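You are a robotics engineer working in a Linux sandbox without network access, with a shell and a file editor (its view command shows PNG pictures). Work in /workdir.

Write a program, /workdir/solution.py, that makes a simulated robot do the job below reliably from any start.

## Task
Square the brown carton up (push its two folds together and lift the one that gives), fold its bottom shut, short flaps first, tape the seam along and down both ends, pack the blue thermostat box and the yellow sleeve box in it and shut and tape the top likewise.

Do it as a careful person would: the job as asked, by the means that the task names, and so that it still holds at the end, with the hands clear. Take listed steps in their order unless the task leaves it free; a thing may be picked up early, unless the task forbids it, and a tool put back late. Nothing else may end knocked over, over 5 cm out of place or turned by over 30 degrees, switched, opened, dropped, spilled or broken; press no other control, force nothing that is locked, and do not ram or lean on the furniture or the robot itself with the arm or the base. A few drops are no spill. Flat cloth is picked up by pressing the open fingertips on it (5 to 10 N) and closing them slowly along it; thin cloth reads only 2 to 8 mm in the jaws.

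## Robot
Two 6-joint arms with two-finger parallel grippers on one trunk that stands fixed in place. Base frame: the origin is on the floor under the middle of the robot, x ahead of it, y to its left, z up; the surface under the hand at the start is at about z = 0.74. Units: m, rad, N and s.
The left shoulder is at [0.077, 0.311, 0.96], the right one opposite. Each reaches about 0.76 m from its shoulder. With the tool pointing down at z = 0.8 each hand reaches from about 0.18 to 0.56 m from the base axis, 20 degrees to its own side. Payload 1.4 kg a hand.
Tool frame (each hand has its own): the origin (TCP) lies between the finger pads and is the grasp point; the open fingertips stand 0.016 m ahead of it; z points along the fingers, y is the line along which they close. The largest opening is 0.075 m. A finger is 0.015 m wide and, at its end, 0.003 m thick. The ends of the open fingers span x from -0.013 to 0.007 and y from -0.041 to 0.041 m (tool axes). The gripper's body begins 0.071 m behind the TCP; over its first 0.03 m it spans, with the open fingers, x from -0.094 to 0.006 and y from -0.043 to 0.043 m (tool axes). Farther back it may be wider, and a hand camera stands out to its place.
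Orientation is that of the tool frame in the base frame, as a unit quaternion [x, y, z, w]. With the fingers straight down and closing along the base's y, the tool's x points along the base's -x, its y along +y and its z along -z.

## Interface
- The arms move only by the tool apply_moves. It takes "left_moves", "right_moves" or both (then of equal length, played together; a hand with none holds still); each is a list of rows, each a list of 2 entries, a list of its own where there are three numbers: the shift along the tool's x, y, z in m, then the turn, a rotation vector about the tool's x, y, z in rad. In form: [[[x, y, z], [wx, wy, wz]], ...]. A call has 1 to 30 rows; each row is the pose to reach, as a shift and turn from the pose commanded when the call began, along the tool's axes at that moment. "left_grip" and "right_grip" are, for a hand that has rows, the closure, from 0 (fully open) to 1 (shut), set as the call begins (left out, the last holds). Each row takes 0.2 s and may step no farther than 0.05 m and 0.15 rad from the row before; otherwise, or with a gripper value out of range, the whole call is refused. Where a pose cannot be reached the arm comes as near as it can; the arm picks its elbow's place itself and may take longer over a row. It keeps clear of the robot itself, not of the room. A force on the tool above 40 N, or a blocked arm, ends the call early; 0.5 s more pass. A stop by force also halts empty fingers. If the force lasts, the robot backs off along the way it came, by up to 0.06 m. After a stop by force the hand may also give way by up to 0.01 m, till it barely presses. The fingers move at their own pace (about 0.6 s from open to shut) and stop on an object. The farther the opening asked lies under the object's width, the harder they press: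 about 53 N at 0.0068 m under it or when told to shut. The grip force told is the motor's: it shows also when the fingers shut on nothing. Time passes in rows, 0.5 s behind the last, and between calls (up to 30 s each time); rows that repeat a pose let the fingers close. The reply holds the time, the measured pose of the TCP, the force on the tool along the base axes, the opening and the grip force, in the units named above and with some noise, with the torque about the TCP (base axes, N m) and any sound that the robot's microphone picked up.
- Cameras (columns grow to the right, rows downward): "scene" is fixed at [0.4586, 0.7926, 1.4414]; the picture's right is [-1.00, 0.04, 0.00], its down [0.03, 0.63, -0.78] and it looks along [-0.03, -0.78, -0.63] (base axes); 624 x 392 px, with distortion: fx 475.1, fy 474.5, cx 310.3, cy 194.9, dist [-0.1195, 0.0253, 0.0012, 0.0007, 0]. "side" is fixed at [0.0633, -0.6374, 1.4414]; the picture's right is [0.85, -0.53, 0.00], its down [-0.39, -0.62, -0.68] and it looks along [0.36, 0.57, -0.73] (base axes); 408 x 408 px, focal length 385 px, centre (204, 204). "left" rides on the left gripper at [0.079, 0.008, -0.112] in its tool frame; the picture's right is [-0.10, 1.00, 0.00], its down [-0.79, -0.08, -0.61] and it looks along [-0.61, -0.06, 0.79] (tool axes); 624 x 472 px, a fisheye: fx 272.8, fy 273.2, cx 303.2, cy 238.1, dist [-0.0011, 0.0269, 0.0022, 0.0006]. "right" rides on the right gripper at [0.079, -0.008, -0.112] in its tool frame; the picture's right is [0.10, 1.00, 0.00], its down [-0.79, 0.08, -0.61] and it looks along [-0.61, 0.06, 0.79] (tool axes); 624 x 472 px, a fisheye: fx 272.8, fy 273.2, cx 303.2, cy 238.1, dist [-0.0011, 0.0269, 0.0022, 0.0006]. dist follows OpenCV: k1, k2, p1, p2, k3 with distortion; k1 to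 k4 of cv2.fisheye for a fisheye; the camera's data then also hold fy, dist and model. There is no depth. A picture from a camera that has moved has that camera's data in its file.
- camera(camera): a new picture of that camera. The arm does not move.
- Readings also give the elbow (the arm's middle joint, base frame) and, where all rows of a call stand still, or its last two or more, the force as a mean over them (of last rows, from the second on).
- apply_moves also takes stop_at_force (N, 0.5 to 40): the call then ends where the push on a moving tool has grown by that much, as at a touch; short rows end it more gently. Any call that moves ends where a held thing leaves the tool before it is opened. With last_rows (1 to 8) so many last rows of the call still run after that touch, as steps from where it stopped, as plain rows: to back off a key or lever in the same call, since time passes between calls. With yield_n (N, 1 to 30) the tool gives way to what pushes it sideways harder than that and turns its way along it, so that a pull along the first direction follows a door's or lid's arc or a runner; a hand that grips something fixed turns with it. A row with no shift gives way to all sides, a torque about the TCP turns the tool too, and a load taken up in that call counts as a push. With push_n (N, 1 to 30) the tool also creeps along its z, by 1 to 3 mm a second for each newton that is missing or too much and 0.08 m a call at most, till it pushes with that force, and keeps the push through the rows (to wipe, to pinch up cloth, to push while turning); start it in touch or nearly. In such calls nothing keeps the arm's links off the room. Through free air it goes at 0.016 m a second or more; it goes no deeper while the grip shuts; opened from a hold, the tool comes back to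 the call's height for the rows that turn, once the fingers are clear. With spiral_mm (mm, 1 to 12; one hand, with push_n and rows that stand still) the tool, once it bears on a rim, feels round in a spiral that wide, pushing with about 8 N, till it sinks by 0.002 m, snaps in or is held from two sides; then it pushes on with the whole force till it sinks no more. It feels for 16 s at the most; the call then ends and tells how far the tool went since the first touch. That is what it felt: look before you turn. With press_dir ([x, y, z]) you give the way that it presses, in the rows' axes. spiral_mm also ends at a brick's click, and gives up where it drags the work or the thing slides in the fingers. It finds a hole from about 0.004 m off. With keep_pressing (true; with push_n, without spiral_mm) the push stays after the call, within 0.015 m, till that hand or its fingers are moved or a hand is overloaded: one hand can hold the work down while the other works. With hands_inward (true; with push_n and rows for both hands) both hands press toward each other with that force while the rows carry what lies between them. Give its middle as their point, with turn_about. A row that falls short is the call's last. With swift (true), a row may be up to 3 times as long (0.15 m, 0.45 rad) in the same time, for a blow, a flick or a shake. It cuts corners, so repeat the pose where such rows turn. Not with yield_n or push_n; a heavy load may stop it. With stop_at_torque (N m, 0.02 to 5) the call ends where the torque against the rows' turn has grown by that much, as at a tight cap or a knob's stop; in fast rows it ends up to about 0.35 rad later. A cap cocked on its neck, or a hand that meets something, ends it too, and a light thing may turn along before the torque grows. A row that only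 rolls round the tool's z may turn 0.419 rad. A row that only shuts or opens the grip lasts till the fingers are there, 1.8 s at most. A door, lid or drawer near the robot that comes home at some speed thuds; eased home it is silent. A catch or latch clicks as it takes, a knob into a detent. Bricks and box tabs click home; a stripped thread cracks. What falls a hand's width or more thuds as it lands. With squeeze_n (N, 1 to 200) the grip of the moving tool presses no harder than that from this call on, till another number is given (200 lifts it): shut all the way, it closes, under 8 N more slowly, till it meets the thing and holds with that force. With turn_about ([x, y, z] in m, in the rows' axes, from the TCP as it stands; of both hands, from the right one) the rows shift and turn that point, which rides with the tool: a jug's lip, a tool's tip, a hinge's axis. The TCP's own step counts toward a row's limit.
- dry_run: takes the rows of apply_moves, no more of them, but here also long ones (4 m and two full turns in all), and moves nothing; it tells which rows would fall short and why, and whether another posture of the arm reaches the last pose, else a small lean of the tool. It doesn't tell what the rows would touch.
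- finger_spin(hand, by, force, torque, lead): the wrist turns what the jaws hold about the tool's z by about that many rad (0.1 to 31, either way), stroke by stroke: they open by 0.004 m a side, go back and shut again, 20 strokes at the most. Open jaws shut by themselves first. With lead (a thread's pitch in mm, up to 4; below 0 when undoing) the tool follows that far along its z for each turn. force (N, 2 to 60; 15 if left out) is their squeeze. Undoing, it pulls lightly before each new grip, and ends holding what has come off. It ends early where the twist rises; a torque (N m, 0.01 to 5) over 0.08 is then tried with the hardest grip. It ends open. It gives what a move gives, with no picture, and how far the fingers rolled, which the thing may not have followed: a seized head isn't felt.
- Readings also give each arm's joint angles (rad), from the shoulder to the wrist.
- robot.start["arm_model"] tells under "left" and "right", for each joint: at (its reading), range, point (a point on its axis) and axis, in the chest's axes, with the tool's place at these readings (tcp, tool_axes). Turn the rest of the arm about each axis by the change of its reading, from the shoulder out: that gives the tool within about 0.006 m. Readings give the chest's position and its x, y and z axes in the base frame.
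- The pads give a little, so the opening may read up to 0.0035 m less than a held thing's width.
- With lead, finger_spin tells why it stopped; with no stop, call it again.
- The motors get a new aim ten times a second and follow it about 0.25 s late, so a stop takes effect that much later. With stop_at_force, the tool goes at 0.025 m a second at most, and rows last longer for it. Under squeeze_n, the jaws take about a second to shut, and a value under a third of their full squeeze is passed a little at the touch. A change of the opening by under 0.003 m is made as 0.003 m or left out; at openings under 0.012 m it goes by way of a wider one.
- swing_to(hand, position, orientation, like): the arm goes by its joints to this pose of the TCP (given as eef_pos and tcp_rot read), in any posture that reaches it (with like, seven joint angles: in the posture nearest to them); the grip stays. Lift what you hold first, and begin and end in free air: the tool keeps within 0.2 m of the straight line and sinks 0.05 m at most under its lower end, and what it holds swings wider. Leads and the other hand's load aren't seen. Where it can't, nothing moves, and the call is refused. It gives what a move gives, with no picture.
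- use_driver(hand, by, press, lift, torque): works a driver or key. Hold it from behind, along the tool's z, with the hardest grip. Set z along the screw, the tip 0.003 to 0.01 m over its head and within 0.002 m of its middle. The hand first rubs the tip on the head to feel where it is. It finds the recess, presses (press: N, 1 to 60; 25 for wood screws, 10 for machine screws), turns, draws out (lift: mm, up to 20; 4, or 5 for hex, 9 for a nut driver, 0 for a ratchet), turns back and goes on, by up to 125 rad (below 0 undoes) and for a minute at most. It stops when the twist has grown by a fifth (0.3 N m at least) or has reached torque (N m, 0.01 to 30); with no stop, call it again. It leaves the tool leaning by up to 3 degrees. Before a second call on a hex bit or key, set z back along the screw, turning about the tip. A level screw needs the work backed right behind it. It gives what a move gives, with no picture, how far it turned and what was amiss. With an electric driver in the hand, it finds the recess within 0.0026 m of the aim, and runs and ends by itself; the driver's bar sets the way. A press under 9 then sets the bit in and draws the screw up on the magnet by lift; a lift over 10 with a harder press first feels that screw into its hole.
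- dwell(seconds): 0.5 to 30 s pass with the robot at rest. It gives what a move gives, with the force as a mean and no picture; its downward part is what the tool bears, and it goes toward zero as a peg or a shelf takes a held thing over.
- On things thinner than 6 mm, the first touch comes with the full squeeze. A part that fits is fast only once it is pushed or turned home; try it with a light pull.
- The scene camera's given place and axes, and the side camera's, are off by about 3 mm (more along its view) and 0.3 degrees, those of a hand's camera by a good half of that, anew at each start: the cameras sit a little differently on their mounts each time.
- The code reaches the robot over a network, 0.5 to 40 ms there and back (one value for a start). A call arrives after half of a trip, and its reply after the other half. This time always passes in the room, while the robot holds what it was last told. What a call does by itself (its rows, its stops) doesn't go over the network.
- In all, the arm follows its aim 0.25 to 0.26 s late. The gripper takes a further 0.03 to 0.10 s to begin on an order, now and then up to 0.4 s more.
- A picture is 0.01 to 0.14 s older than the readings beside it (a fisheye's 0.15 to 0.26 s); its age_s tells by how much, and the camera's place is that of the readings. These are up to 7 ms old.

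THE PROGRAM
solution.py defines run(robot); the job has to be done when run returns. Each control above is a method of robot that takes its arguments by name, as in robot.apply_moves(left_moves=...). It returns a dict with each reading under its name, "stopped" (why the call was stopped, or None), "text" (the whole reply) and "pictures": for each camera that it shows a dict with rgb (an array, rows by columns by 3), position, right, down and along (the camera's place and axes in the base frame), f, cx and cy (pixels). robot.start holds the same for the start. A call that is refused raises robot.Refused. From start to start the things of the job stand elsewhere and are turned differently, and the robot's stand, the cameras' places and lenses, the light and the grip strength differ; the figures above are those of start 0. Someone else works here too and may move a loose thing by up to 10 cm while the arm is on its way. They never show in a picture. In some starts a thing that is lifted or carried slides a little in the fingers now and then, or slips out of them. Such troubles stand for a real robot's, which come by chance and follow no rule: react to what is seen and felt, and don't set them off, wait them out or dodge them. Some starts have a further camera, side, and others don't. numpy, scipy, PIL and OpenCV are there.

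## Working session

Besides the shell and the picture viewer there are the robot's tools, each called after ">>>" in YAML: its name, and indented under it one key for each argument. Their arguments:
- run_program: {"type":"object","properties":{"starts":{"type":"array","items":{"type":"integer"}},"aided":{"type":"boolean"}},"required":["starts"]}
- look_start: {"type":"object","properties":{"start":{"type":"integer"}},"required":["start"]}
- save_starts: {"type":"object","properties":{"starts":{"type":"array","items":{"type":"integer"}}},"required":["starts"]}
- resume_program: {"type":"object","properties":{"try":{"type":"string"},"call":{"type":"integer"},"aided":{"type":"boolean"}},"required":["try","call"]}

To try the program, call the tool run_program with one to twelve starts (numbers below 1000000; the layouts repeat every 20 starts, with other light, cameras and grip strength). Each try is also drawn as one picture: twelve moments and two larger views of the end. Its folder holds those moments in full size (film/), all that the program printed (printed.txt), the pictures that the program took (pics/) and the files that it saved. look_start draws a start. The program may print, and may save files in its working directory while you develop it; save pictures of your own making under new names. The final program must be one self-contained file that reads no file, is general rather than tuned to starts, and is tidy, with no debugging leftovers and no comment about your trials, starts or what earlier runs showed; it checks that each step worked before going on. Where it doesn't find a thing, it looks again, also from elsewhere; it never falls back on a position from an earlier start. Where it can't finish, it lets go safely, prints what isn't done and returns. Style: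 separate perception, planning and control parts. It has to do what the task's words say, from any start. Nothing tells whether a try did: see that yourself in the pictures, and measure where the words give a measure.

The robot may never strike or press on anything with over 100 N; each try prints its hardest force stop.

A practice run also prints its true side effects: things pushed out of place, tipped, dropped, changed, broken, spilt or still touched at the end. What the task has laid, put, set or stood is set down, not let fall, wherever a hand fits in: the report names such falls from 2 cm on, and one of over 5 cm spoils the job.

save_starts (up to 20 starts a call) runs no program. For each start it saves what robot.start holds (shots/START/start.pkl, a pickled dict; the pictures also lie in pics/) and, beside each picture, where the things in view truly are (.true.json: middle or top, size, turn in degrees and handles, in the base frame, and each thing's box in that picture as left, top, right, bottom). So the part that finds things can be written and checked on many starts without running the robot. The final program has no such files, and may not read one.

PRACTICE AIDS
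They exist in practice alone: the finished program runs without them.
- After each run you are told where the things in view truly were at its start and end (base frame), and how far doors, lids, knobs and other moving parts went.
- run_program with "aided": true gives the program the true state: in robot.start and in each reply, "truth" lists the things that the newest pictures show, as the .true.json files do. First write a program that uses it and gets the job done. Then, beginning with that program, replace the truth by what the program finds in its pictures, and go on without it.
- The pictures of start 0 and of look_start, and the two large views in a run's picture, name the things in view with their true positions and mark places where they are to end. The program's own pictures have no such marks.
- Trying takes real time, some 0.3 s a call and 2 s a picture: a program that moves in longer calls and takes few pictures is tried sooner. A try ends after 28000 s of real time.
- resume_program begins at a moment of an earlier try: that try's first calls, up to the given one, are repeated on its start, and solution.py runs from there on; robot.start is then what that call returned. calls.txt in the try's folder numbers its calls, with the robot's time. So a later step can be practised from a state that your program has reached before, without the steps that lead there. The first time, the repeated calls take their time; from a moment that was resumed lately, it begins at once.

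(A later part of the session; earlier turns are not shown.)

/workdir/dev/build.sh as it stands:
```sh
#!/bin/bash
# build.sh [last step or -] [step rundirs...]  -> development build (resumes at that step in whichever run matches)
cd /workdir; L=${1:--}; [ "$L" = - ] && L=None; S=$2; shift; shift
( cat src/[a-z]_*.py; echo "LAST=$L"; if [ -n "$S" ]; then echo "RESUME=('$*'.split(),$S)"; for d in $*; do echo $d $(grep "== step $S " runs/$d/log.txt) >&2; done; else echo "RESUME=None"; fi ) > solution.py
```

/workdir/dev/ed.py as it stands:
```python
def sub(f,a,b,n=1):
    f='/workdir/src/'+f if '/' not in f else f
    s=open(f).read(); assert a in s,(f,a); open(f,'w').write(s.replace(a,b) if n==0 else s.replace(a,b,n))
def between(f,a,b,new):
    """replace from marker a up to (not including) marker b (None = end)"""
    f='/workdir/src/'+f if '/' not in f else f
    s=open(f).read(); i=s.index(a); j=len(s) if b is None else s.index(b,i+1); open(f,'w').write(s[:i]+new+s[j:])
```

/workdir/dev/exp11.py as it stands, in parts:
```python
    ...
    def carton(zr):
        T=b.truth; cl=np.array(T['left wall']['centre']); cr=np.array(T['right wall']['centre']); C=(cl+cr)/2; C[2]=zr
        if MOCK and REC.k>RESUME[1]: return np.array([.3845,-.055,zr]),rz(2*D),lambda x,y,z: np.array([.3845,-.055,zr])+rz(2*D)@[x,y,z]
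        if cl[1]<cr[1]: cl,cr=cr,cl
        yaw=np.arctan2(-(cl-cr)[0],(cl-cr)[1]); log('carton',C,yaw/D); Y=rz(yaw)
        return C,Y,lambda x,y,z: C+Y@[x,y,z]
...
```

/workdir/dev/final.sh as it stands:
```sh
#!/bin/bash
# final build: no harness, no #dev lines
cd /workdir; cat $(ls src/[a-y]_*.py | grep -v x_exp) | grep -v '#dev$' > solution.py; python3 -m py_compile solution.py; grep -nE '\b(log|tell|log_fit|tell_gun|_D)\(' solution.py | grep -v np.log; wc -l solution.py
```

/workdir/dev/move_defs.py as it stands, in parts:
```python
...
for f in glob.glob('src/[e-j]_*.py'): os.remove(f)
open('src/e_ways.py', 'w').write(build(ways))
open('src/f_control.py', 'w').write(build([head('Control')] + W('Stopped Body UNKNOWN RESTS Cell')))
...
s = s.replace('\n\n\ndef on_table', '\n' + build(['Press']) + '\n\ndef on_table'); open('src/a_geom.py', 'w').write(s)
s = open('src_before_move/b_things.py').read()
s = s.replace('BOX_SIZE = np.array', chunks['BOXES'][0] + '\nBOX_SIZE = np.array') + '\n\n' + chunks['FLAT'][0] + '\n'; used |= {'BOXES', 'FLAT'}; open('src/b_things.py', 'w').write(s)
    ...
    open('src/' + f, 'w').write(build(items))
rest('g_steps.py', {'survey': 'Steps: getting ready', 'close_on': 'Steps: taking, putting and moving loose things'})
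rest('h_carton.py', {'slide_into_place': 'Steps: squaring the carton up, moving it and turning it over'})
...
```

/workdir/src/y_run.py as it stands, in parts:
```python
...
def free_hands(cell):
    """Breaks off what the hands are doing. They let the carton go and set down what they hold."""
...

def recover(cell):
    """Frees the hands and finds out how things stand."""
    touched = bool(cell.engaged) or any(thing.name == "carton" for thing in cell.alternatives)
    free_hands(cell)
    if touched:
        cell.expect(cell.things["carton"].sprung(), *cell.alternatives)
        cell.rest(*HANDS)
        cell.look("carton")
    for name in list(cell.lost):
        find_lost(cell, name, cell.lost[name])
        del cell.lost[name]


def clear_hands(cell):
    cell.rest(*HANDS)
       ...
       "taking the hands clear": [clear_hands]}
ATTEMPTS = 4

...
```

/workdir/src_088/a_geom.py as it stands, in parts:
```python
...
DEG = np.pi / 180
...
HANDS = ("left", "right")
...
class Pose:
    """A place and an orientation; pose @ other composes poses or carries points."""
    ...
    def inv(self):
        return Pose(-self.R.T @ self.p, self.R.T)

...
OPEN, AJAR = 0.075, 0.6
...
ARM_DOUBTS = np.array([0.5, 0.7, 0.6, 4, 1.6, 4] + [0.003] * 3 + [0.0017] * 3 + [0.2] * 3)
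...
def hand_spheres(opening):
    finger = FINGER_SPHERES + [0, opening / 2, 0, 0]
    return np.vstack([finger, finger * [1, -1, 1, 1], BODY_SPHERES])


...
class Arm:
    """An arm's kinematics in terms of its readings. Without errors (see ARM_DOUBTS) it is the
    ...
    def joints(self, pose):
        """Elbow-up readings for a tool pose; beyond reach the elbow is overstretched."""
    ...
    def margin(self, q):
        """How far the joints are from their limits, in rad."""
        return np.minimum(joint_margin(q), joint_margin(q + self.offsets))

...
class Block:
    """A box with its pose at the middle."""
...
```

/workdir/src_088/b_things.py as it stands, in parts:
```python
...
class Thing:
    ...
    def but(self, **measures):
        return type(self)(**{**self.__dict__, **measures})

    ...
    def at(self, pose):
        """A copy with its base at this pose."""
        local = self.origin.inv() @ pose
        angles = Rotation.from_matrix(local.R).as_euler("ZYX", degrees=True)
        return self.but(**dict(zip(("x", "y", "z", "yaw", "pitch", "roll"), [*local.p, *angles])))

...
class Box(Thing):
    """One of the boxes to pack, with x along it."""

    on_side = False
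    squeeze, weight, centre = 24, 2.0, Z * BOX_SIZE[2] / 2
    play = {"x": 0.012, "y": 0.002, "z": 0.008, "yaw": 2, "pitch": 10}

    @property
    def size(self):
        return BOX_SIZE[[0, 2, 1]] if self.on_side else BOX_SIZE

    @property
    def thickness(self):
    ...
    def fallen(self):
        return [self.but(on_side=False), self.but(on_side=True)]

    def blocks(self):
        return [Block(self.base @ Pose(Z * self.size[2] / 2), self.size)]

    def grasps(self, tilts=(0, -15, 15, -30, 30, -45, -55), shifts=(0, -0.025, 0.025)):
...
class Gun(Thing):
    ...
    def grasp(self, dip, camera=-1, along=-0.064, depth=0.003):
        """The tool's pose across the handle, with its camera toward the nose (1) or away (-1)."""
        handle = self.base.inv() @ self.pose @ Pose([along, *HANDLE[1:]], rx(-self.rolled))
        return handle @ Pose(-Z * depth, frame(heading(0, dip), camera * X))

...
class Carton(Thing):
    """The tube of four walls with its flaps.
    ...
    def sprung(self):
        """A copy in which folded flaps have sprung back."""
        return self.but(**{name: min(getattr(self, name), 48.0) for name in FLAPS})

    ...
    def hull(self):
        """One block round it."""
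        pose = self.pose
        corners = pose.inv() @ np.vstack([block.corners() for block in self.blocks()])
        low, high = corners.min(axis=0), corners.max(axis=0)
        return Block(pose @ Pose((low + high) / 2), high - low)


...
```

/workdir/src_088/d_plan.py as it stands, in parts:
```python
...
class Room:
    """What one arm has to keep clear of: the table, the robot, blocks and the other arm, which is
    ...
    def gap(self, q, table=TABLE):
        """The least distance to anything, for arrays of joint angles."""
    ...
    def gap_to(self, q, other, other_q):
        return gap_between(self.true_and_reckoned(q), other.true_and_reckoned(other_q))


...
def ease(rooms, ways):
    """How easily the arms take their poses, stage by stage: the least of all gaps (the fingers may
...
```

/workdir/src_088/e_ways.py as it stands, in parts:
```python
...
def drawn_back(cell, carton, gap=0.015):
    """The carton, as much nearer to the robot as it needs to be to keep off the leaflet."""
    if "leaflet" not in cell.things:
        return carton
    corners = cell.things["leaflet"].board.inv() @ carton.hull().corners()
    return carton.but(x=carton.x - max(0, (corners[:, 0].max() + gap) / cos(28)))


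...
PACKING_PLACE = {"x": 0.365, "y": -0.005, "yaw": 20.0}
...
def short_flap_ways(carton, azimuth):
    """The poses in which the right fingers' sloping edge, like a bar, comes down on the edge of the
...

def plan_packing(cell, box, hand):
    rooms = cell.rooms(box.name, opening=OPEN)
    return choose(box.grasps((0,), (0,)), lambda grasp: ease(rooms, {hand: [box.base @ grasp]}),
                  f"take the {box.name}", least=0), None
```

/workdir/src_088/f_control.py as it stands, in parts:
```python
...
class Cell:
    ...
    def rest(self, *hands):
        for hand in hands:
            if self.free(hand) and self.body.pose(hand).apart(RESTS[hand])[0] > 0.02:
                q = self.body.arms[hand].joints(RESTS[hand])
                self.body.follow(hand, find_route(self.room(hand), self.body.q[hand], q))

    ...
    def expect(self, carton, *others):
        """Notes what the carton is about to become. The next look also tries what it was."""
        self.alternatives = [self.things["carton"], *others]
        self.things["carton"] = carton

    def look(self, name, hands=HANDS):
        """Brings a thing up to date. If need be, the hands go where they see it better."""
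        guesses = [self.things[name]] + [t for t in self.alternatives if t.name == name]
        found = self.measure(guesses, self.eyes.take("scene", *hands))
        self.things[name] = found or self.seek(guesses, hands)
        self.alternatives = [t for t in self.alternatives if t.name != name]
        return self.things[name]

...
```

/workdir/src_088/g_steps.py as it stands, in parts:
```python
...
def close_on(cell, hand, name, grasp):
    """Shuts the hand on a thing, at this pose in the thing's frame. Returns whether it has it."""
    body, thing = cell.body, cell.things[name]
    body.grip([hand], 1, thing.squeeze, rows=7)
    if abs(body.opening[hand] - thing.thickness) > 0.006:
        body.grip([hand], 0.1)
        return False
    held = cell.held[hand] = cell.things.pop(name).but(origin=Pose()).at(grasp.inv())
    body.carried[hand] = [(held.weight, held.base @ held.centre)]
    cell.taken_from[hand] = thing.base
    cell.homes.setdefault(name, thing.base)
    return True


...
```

```bash
cd /workdir && python3 - <<'E'
exec(open('dev/ed.py').read())
between('y_run.py','def recover(cell):','    for name in list(cell.lost):','''def recover(cell):
    """Frees the hands and finds out how things stand. If they were at work on the carton, they keep
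    off all of the space that it may fill until it has been seen again."""
    cartons = [thing for thing in cell.alternatives if thing.name == "carton"]
    touched = bool(cell.engaged or cartons)
    if touched:
        cell.expect(cell.things["carton"].sprung(), *cell.alternatives)
        cell.unknown = [carton.hull() for carton in cartons + [cell.things["carton"]]]
    free_hands(cell)
    if touched:
        cell.rest(*HANDS)
        cell.look("carton")
        cell.unknown = []
''')
sub('y_run.py','ATTEMPTS = 4','ATTEMPTS = 6')
sub('b_things.py','''    """One of the boxes to pack, with x along it."""

    on_side = False
''','''    """One of the boxes to pack, with x along it. After a fall it may lie propped on something."""

    on_side = tumbled = False
''')
sub('b_things.py','''        return [self.but(on_side=False), self.but(on_side=True)]

    def blocks(self):
        return [Block(self.base @ Pose(Z * self.size[2] / 2), self.size)]
''','''        return [self.but(on_side=on_side, tumbled=True) for on_side in (False, True)]

    def blocks(self):
        return [Block(self.base @ Pose(Z * self.size[2] / 2), self.size)]

    def solids(self):
        above = Block(self.base @ Pose(Z * self.size[2] * 1.5), self.size)
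        return self.blocks() + [above] * self.tumbled
''')
sub('g_steps.py','''    held = cell.held[hand] = cell.things.pop(name).but(origin=Pose()).at(grasp.inv())
''','''    held = cell.held[hand] = cell.things.pop(name).but(origin=Pose(), tumbled=False).at(grasp.inv())
''')
sub('e_ways.py','''def plan_packing(cell, box, hand):
    rooms = cell.rooms(box.name, opening=OPEN)
''','''def plan_packing(cell, box, hand):
    """The plain grasp, which has to be free also when the carton stands ready beside the box."""
    rooms = cell.rooms(box.name, opening=OPEN)
    rooms[hand].blocks += drawn_back(cell, cell.things["carton"].but(**PACKING_PLACE)).solids()
''')
E
grep -n "def pack_box" -A22 src/j_tape.py | head -5; cat dev/mock3.py | head -60; cat dev/inject.py
```

```text
201:def pack_box(cell, name):
202-    box = cell.things[name]
203-    if box.z > 0:
204-        take_from_inside(cell, name)
205-    else:
"""offline check of planning: perfect arms, perfect sight.  mock3.py STARTS"""
import sys,pickle,numpy as np,os,json,time
from scipy.spatial.transform import Rotation as Rot
L=json.load(open('/workdir/dev/layouts.json')); src=open('/workdir/solution.py').read()
def one(a):
    d=f'/tmp/mock/{a}'; os.system(f'rm -rf {d}'); os.makedirs(d); os.chdir(d)
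    ns={}; exec(compile(src,'/workdir/solution.py','exec'),ns); ns['RESUME']=None; Pose=ns['Pose']; lay=L[str(a)]; cellbox=[]; low={}
    class M:
        class Refused(Exception): pass
        def __init__(s):
            s.start=pickle.load(open(f'/workdir/shots/{int(a)%20}/start.pkl','rb')); s.cur={k:v for k,v in s.start.items() if k!='pictures'}; s.cur.update(text='heard: rip snap',stopped=None)
        def apply_moves(s,**k):
            Q={}
            for h in('left','right'):
                Q[h]=np.delete(s.cur[h+'_joint angles'],2)[None]
                if h+'_moves' in k:
                    P=Pose(s.cur[h+'_eef_pos'],Rot.from_quat(s.cur[h+'_tcp_rot']).as_matrix()); W=[P@Pose(d,Rot.from_rotvec(w).as_matrix()) for d,w in k[h+'_moves']]
                    for u,v in zip([P]+W,W):
                        dd,aa=u.apart(v); assert dd<.05 and aa<8.59,('row',dd,aa)
                    Q[h]=np.array([ns['IDEAL'][h].joints(x) for x in W]); q=Q[h][-1]; P=W[-1]; m=ns['joint_margin'](Q[h]).min(); low['margin']=min(low.get('margin',(9,)),(round(m,2),ns['_D']['k']))
                    s.cur[h+'_eef_pos']=list(P.p); s.cur[h+'_tcp_rot']=Rot.from_matrix(P.R).as_quat().tolist(); s.cur[h+'_joint angles']=[q[0],q[1],0,*q[2:]]
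                    if h+'_grip' in k:
                        w=.075*(1-k[h+'_grip'])
                        if w<.01 and cellbox:
                            c=cellbox[0]
                            if c.held[h]: w=s.cur[h+'_gripper_width']
                            elif s.cur[h+'_gripper_width']>.02:
                                for n,t in c.things.items():
                                    if min(b.distance(c.body.arms[h].tool(q).p) for b in t.solids())<.004: w=max(w,.054 if 'box' in n else .022 if 'gun' in n else .003)
                        s.cur[h+'_gripper_width']=w
                    s.cur['clock']+=.2*len(W)*(h=='left' or 'left_moves' not in k)
            if cellbox:
                c=cellbox[0]; S={}
                for h in Q:
                    r=c.room(h,[n for n in c.things if n!='leaflet'],alone=True); r.blocks=c.things['leaflet'].solids() if 'leaflet' in c.things else []
                    low['fixed']=min(low.get('fixed',(9,)),(round(r.gap(Q[h],0).min(),3),ns['_D']['k'],h)); S[h]=r.arm.spheres(Q[h],r.tool_spheres)
                (A,ra),(B,rb)=S.values(); low['arms']=min(low.get('arms',(9,)),(round((np.linalg.norm(A[:,:,None]-B[:,None],axis=-1)-ra[:,None]-rb).min(),3),ns['_D']['k']))
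            s.cur['clock']+=.5; return dict(s.cur)
        def camera(s,camera): return dict(pictures={camera:{}})
        def dwell(s,seconds): return dict(s.cur)
    def put(cell,n,t): x,y,yaw=lay[n]; cell.things[n]=t.but(x=x,y=y,yaw=yaw)
    def survey(cell): cellbox.append(cell); put(cell,'carton',ns['FLAT']); put(cell,'leaflet',ns['Leaflet']())
    def calibrate(cell):
        if os.environ.get('ERR'):
          rng=np.random.default_rng([int(os.environ['ERR']),int(a)])
          for h in ('right','left'): cell.body.arms[h]=ns['Arm'](h,ns['ARM_DOUBTS']*np.clip(rng.normal(size=15),-2,2)); ns['log']('cal',h,cell.body.arms[h].offsets*57.3)
        if os.environ.get('CAL'):
          for h in ('right','left'):
            cell.rest(ns['OTHER'][h]); P,_=ns['viewpoints'](cell.room(h),cell.eyes.mounts[h],cell.things['carton'].pose.p,far=.45 if h=='left' else .36,steepness=32); ns['log']('views',len(P))
            for q in ns['spread_out'](P,cell.body.q[h],5): cell.travel(h,q)
    def find_things(cell):
        if os.environ.get('CAL'):
            cell.rest('right'); cell.go_to_view("left", [0.46, 0.05, .74], [0.33, 0.15, 1.1], near=0.33, far=0.45); cell.go_to_view("right", [0.44, -0.6, .74], [0.33, -0.55, 1.05], near=0.3, far=0.42)
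        put(cell,'tape gun',ns['Gun']()); cell.unknown=[]
        for n,c in ns['BOXES'].items(): put(cell,n,ns['Box'](name=n,colour=c))
    ns['STEPS'][:3]=[survey,calibrate,find_things]; C=ns['Cell']
    ns['ATTEMPTS']=1; C.look=lambda s,name,*a,**k: s.things[name]; C.measure=lambda s,t,*a,**k: t[0]; C.seek=C.measure; ns['Eyes'].take=lambda s,*n:[]
    ns['feel_and_look']=lambda cell,h,*a,**k: cell.held[h]
    if os.path.exists('/workdir/dev/mock_extra.py'): exec(open('/workdir/dev/mock_extra.py').read(),ns)
    t=time.time(); ns['run'](M()); print('start',a,ns['_D']['k'],'calls',round(ns['_D']['clock']),'s robot',round(time.time()-t),'s cpu',low,flush=True)

# ---- fault injection (practice only)
_I = dict(cell=None, rng=None, n=dict(box=0, gun=0, card=0))
HAZARD, MOST = dict(box=0.014, gun=0.0012, card=0.005), dict(box=3, gun=1, card=2)
_ci = Cell.__init__
def _init(s, robot):
    _ci(s, robot); _I['cell'] = s; _I['rng'] = np.random.default_rng(int(abs(sum(robot.start['pictures']['scene']['position'])) * 1e4))
Cell.__init__ = _init
_pl = Body._play
def _play(s, rows, closure, **options):
    c = _I['cell']
    for h in rows:
        kind = ('gun' if c.held[h].name == 'tape gun' else 'box') if c.held[h] else 'card' if h in c.engaged and s.closure[h] == 1 else None
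        if kind and s.opening[h] > 0.0012 and closure is None and len(rows) == 1 and s.aims[h].apart(rows[h][-1])[0] > 0.015 and _I['n'][kind] < MOST[kind]:
            k = _I['rng'].geometric(HAZARD[kind])
            if k < len(rows[h]):
                _I['n'][kind] += 1; _pl(s, {h: rows[h][:k]}, None); log('!! INJECT', kind, h, s.pose(h).p)
                for cl in (0.0 if kind == 'box' else 0.5 if kind == 'gun' else 0.8, 1.0):
                    with suppress(Stopped): _pl(s, {h: [s.aims[h].backed(0.045 * (kind == 'card') * (cl < 1))] * 4}, cl)
                raise Stopped('injected slip')
    return _pl(s, rows, closure, **options)
Body._play = _play
```

```bash
cd /workdir && mv src/x_exp.py /tmp/x_exp.py && dev/build.sh - && nproc && (OMP_NUM_THREADS=1 ERR=1 python3 dev/mock3.py 0 1 2 3 4 5 6 7 8 9 10 11 12 13 14 15 16 17 18 19 2>&1 | cut -c1-170; grep -l '!!' /tmp/mock/{0..19}/log.txt); dev/final.sh; awk 'length>100' solution.py
```

```text
2
start 0 196 calls 589 s robot 22 s cpu {'margin': (0.03, 110), 'fixed': (0.014, 112, 'left'), 'arms': (-0.001, 80)}
start 1 216 calls 640 s robot 24 s cpu {'margin': (0.03, 215), 'fixed': (0.014, 121, 'left'), 'arms': (0.014, 198)}
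start 3 211 calls 623 s robot 22 s cpu {'margin': (0.07, 159), 'fixed': (0.011, 155, 'left'), 'arms': (0.012, 192)}
start 2 203 calls 608 s robot 27 s cpu {'margin': (0.02, 90), 'fixed': (0.01, 156, 'left'), 'arms': (0.015, 191)}
start 4 212 calls 617 s robot 26 s cpu {'margin': (0.02, 50), 'fixed': (-0.001, 170, 'left'), 'arms': (0.014, 107)}
start 5 195 calls 597 s robot 23 s cpu {'margin': (0.09, 152), 'fixed': (0.015, 112, 'left'), 'arms': (0.013, 80)}
start 7 223 calls 654 s robot 21 s cpu {'margin': (0.01, 92), 'fixed': (0.015, 130, 'left'), 'arms': (0.013, 117)}
start 6 213 calls 621 s robot 23 s cpu {'margin': (0.05, 160), 'fixed': (0.014, 120, 'left'), 'arms': (0.01, 194)}
start 8 223 calls 655 s robot 23 s cpu {'margin': (0.05, 10), 'fixed': (0.013, 165, 'left'), 'arms': (0.005, 186)}
start 9 210 calls 628 s robot 22 s cpu {'margin': (0.09, 159), 'fixed': (0.012, 119, 'left'), 'arms': (0.014, 106)}
start 10 212 calls 617 s robot 20 s cpu {'margin': (0.03, 119), 'fixed': (0.014, 121, 'left'), 'arms': (0.015, 189)}
start 11 213 calls 629 s robot 21 s cpu {'margin': (0.05, 14), 'fixed': (0.014, 156, 'left'), 'arms': (0.015, 195)}
start 13 196 calls 594 s robot 23 s cpu {'margin': (0.11, 153), 'fixed': (0.014, 113, 'left'), 'arms': (0.015, 186)}
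start 12 212 calls 636 s robot 35 s cpu {'margin': (0.04, 10), 'fixed': (0.01, 182, 'right'), 'arms': (0.014, 191)}
start 14 213 calls 631 s robot 25 s cpu {'margin': (0.02, 134), 'fixed': (0.013, 155, 'left'), 'arms': (0.014, 192)}
failed in fold_flaps Trouble('the arms have no room to fold the short flaps')
start 15 154 calls 454 s robot 20 s cpu {'margin': (0.11, 138), 'fixed': (0.012, 122, 'left'), 'arms': (0.018, 103)}
start 16 211 calls 624 s robot 21 s cpu {'margin': (0.09, 160), 'fixed': (0.015, 120, 'left'), 'arms': (0.015, 188)}
start 17 223 calls 663 s robot 24 s cpu {'margin': (0.07, 90), 'fixed': (0.015, 131, 'left'), 'arms': (0.014, 204)}
start 18 198 calls 597 s robot 23 s cpu {'margin': (0.05, 197), 'fixed': (0.011, 149, 'left'), 'arms': (0.008, 100)}
start 19 211 calls 616 s robot 23 s cpu {'margin': (0.03, 159), 'fixed': (0.016, 119, 'left'), 'arms': (0.013, 193)}
/tmp/mock/15/log.txt
2867 solution.py
```

```bash
cd /workdir && sed -n 330,418p src/e_ways.py; grep -n "cal\|choose fold the short\|choose crease" /tmp/mock/15/log.txt; grep -h "choose fold the short" /tmp/mock/{0..19}/log.txt | tr '\n' ';'; grep -n "ARM_DOUBTS" -B1 -A2 src/*.py | head -30
```

```text
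LONG_FLAP = {"left": "near", "right": "far"}
BENT, CREASED = 25.0, 44.0
BAR_REACH = 0.056
BAR_TIP, BAR_HEEL = np.array([-0.004, 0, 0.016]), np.array([-0.09, 0, -0.052])


def creasing_ways(carton, pitch):
    """Both hands' poses that bend the short flaps in and let them up again. The fingers' sloping
    sides meet the flaps' edges and so press the carton down, which keeps it from shearing."""
    def on_flap(hand, bend):
        lean = np.interp(bend, (0, 30, 95), (-5, 5, 25))
        out = np.interp(bend, (0, 25), (0.009, 0.005))
        flap = carton.flap(hand, bend)
        R = carton.rim.R @ ry(-pitch) @ rx(-SIDE[hand] * lean) @ DOWN
        return pressing(flap @ [out, 0, 0.06], R, -flap.R[:, 0] * 3 * max(bend, 0) / 90)

    bends = (-22, -5, 10, 25, 40, 55, 70, 85, 98, 70, 45, 25)
    return {hand: [on_flap(hand, bend) for bend in bends] for hand in HANDS}


def plan_creasing(cell, carton):
    rooms, options = cell.rooms("carton"), (creasing_ways(carton, pitch) for pitch in (18, 25, 32))
    return from_first(choose(options, lambda o: ease(rooms, o), "crease the short flaps"))


def short_flap_ways(carton, azimuth):
    """The poses in which the right fingers' sloping edge, like a bar, comes down on the edge of the
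    right flap, while the left fingertip tucks the left flap under it. Neither may slide on the
    card, which would drag the carton along."""
    rim = carton.rim

    def tip(bend):
        flap = carton.flap("left", bend)
        point = flap @ [0.005, 0, 0.05] - 0.03 * rim.R[:, 0]
        return pressing(point, rim.R @ ry(-9) @ rx(-40) @ DOWN, -flap.R[:, 0] * 2.5 * bend / 90)

    def bar(bend, force):
        R = rim.R @ frame(heading(azimuth, 53), Z)
        edge = carton.flap("right", bend) @ [CARD / 2, 0, FLAP]
        pose = Pose(edge + rim.R @ [0.017, BAR_REACH + LENGTH / 2 - FLAP, 0] - R @ BAR_TIP, R)
        return Press(pose, -force * Z, pose @ ((BAR_TIP + BAR_HEEL) / 2))

    stages = np.arange(9)
    left = [tip(bend) for bend in np.interp(stages, (0, 4), (carton.left, 84))]
    right = [bar(carton.right + share * (90 - carton.right), 6 * share ** 2)
             for share in np.interp(stages, (2, 8), (0, 1))]
    return {"left": [tip(carton.left - 25), *left, left[-1].raised(0.015), left[-1].backed(0.08)],
            "right": [right[0].raised(0.025), *right, right[-1], right[-1]]}


def plan_short_flaps(cell, carton):
    rooms = cell.rooms("carton")
    options = (short_flap_ways(carton, azimuth) for azimuth in (90, 96, 85))
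    return from_first(choose(options, lambda o: ease(rooms, o), "fold the short flaps", 0.015))


def flap_grip(carton, hand, bend, pitch, lead=0, back=0.0):
    """The pose in which a hand holds its long flap by the end. With a lead, the hand is rolled
    ahead of the flap."""
    R = ry(-lead) @ frame([0, cos(pitch), -sin(pitch)], -SIDE[hand] * Z)
    return (carton.flap(LONG_FLAP[hand], bend) @ Pose([0, -0.092, 0.054], R)).backed(back)


def long_flap_way(carton, hand, pitch, lead):
    """Poses that take a long flap, crease it and bring it back to about where it will rest."""
    bend = getattr(carton, LONG_FLAP[hand])
    way = [flap_grip(carton, hand, bend, pitch, max(lead - bend, 0), back) for back in (0.05, 0)]
    return way + [flap_grip(carton, hand, max(further, bend), pitch)
                  for further in (25, 38, 52, 66, 82, 62, CREASED)]


def plan_long_flap(cell, carton, hand):
    bar = carton.rim.inv() @ cell.body.pose("right") @ BAR_TIP
    if "right" in cell.engaged and abs(bar[1] - BAR_REACH) > 0.02:
        raise Trouble("the short flaps are not both held down")
    wide, shut = cell.rooms("carton", opening=OPEN), cell.rooms("carton")
    pitches = (20, 15, 25, 10, 30, 5) if hand == "left" else (30, 35, 25, 40, 20, 45)
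    way, pitch = choose(
        ((long_flap_way(carton, hand, pitch, lead), pitch)
         for pitch, lead in product(pitches, (0, 15, 22))),
        lambda o: min(ease(wide, {hand: o[0][:2]}), ease(shut, {hand: o[0][2:]})),
        f"fold the {LONG_FLAP[hand]} flap", 0.018)
    return {hand: way[0]}, (way, pitch)


# ---------------------------------------------------------------------------------------------
# Planning: the tape gun and the tape
# ---------------------------------------------------------------------------------------------

1:== step 0 survey at call 0 t=0 real=0
2:== step 1 calibrate at call 0 t=0 real=0
3:cal right [ 0.556  0.019  1.2    6.966 -0.957  1.661]
4:cal left [ 0.124 -0.688 -0.142 -4.73  -3.059 -5.316]
5:== step 2 find_things at call 0 t=0 real=0
6:== step 3 clear_the_table at call 0 t=0 real=0
53:== step 4 slide_into_place at call 19 t=38 real=0
69:== step 5 square_up at call 24 t=53 real=0
103:== step 6 stand_bottom_up at call 39 t=93 real=1
132:== step 7 crease_short_flaps at call 51 t=128 real=3
133:choose crease the short flaps  0.023
138:choose crease the short flaps  0.023
143:== step 8 fold_flaps at call 55 t=143 real=4
144:choose fold the short flaps  -0.002
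149:choose fold the short flaps  -0.002
199:== step 9 tape_seam at call 79 t=210 real=8
285:== step 10 turn_over at call 117 t=327 real=14
322:== step 11 pack at call 131 t=382 real=14
371:== step 12 crease_short_flaps at call 150 t=436 real=20
372:choose crease the short flaps  0.046
377:choose crease the short flaps  0.046
382:== step 13 fold_flaps at call 154 t=454 real=20
choose fold the short flaps  0.022;choose fold the short flaps  0.022;choose fold the short flaps  0.022;choose fold the short flaps  0.022;choose fold the short flaps  0.016;choose fold the short flaps  0.016;choose fold the short flaps  0.011;choose fold the short flaps  0.011;choose fold the short flaps  0.017;choose fold the short flaps  0.017;choose fold the short flaps  0.022;choose fold the short flaps  0.022;choose fold the short flaps  0.02;choose fold the short flaps  0.02;choose fold the short flaps  0.022;choose fold the short flaps  0.022;choose fold the short flaps  0.019;choose fold the short flaps  0.019;choose fold the short flaps  0.022;choose fold the short flaps  0.022;choose fold the short flaps  0.016;choose fold the short flaps  0.016;choose fold the short flaps  0.014;choose fold the short flaps  0.014;choose fold the short flaps  0.019;choose fold the short flaps  0.019;choose fold the short flaps  0.022;choose fold the short flaps  0.022;choose fold the short flaps  0.021;choose fold the short flaps  0.021;choose fold the short flaps  0.022;choose fold the short flaps  0.022;choose fold the short flaps  0.016;choose fold the short flaps  0.016;choose fold the short flaps  0.022;choose fold the short flaps  0.022;choose fold the short flaps  0.012;choose fold the short flaps  0.012;choose fold the short flaps  0.009;choose fold the short flaps  0.009;choose fold the short flaps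  0.019;choose fold the short flaps  0.019;choose fold the short flaps  0.022;choose fold the short flaps  0.022;choose fold the short flaps  0.018;choose fold the short flaps  0.018;choose fold the short flaps  0.022;choose fold the short flaps  0.022;choose fold the short flaps  0.015;choose fold the short flaps  0.015;choose fold the short flaps  0.02;choose fold the short flaps  0.02;choose fold the short flaps  0.01;choose fold the short flaps  0.01;choose fold the short flaps  0.005;choose fold the short flaps  0.005;choose fold the short flaps  0.014;choose fold the short flaps  0.014;choose fold the short flaps  0.008;choose fold the short flaps  0.008;choose fold the short flaps  -0.002;choose fold the short flaps  -0.002;choose fold the short flaps  0.018;choose fold the short flaps  0.018;choose fold the short flaps  0.022;choose fold the short flaps  0.022;choose fold the short flaps  0.019;choose fold the short flaps  0.019;choose fold the short flaps  0.022;choose fold the short flaps  0.022;choose fold the short flaps  0.023;choose fold the short flaps  0.023;choose fold the short flaps  0.02;choose fold the short flaps  0.02;choose fold the short flaps  0.017;choose fold the short flaps  0.017;choose fold the short flaps  0.022;choose fold the short flaps  0.022;src/a_geom.py-157-# How far an arm may truly be from its readings: joint angles, base, camera place, camera axes.
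src/a_geom.py:158:ARM_DOUBTS = np.array([0.5, 0.7, 0.6, 4, 1.6, 4] + [0.003] * 3 + [0.0017] * 3 + [0.2] * 3)
src/a_geom.py-159-
src/a_geom.py-160-
--
src/a_geom.py-197-class Arm:
src/a_geom.py:198:    """An arm's kinematics in terms of its readings. Without errors (see ARM_DOUBTS) it is the
src/a_geom.py-199-    ideal arm that the robot itself reckons with; with them, the arm as it truly stands."""
src/a_geom.py-200-
--
src/c_see.py-350-
src/c_see.py:351:    further_doubts = ARM_DOUBTS
src/c_see.py-352-
src/c_see.py-353-    def __init__(self, hand, thing, doubts, pictures):
```

```bash
cd /workdir && dev/build.sh - && cat dev/sp && dev/sp <<'E'
import collections
class C: pass
res=collections.defaultdict(list)
for seed in range(120):
    rng=np.random.default_rng([1,seed]); arms={h:Arm(h,ARM_DOUBTS*np.clip(rng.normal(size=15),-2,2)) for h in ('right','left')}
    rooms={h:Room(arms[h],hand_spheres(0),[]) for h in HANDS}
    carton=Carton(under=90.,left=48.,right=48.,**PACKING_PLACE)
    out=[]
    for az in (90,96,85):
        w=short_flap_ways(carton,az)
        q={h:np.array([arms[h].joints(p) for p in w[h]]) for h in w}
        out.append((round(ease(rooms,w),3),[round(arms[h].margin(q[h]).min(),2) for h in HANDS],[round(rooms[h].gap(q[h],.7).min(),3) for h in HANDS],round(rooms['left'].gap_to(q['left'],rooms['right'],q['right']).min(),3),az, int(rooms['left'].gap_to(q['left'],rooms['right'],q['right']).argmin())))
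    b=max(out)
    if b[0]<0.003: print(seed,b,(arms['right'].offsets/DEG).round(1),(arms['left'].offsets/DEG).round(1))
E
```

```text
#!/bin/bash
rm -f /workdir/v/a.png; ( echo "exec(open('/workdir/dev/sol.py').read())"; cat ) > /tmp/s2.py; OMP_NUM_THREADS=1 python3 /tmp/s2.py "$@"
15 (-0.008, [0.65, 0.3], [0.072, 0.102], -0.008, 96, 7) [ 0.6  0.   1.2  7.  -1.   1.7] [ 0.1 -0.7 -0.1 -4.7 -3.1 -5.3]
71 (-0.001, [0.66, 0.31], [0.072, 0.088], -0.001, 96, 6) [ 1.  -1.4 -1.   7.1 -0.5  0.5] [-0.6 -0.3  0.7 -5.2 -2.1 -0.6]
```

```bash
cd /workdir && grep -h "^cal " runs/08[0-8]*/log.txt runs/07*/log.txt 2>/dev/null | python3 -c "
import sys,re,numpy as np
A={'left':[],'right':[]}
for l in sys.stdin:
    h=l.split()[1]; v=re.findall(r'-?\d+\.?\d*(?:e-?\d+)?',l)
    A[h].append([float(x) for x in v[:9]])
np.set_printoptions(precision=1,suppress=True)
for h in A:
    a=np.array(A[h]); print(h,len(a),'sd',a.std(0),'max',a.max(0),'min',a.min(0))
"
```

```text
left 38 sd [0.3 0.2 0.1 2.2 1.4 1.6 9.3 2.6 1.8] max [ 0.6  0.3  0.3  4.5  2.5  2.3 21.6  7.   3.6] min [ -0.6  -0.6  -0.2  -4.5  -2.7  -4.  -16.7  -1.9  -3.2]
right 38 sd [ 0.2  0.3  0.3  2.6  1.3  2.4 11.2  4.3  1.9] max [ 0.3  0.6  0.6  4.4  1.5  3.5 22.2  6.3  6.6] min [ -0.3  -0.6  -0.4  -5.8  -3.   -5.8 -22.4 -10.8  -1.1]
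```

```bash
cd /workdir && python3 - <<'E'
exec(open('dev/ed.py').read())
sub('e_ways.py','"fold the short flaps", 0.015))','"fold the short flaps", 0.015, -0.02))')
E
awk 'length>100' src/[a-y]*.py | grep -v '#dev'; cp /tmp/x_exp.py src/x_exp.py; sed -i 's/dict(box=0.014, gun=0.0012, card=0.005), dict(box=3, gun=1, card=2)/dict(box=0.01, gun=0.0008, card=0.012), dict(box=2, gun=1, card=2)/' src/x_exp.py; dev/build.sh -
```

```text
    return from_first(choose(options, lambda o: ease(rooms, o), "fold the short flaps", 0.015, -0.02))
```

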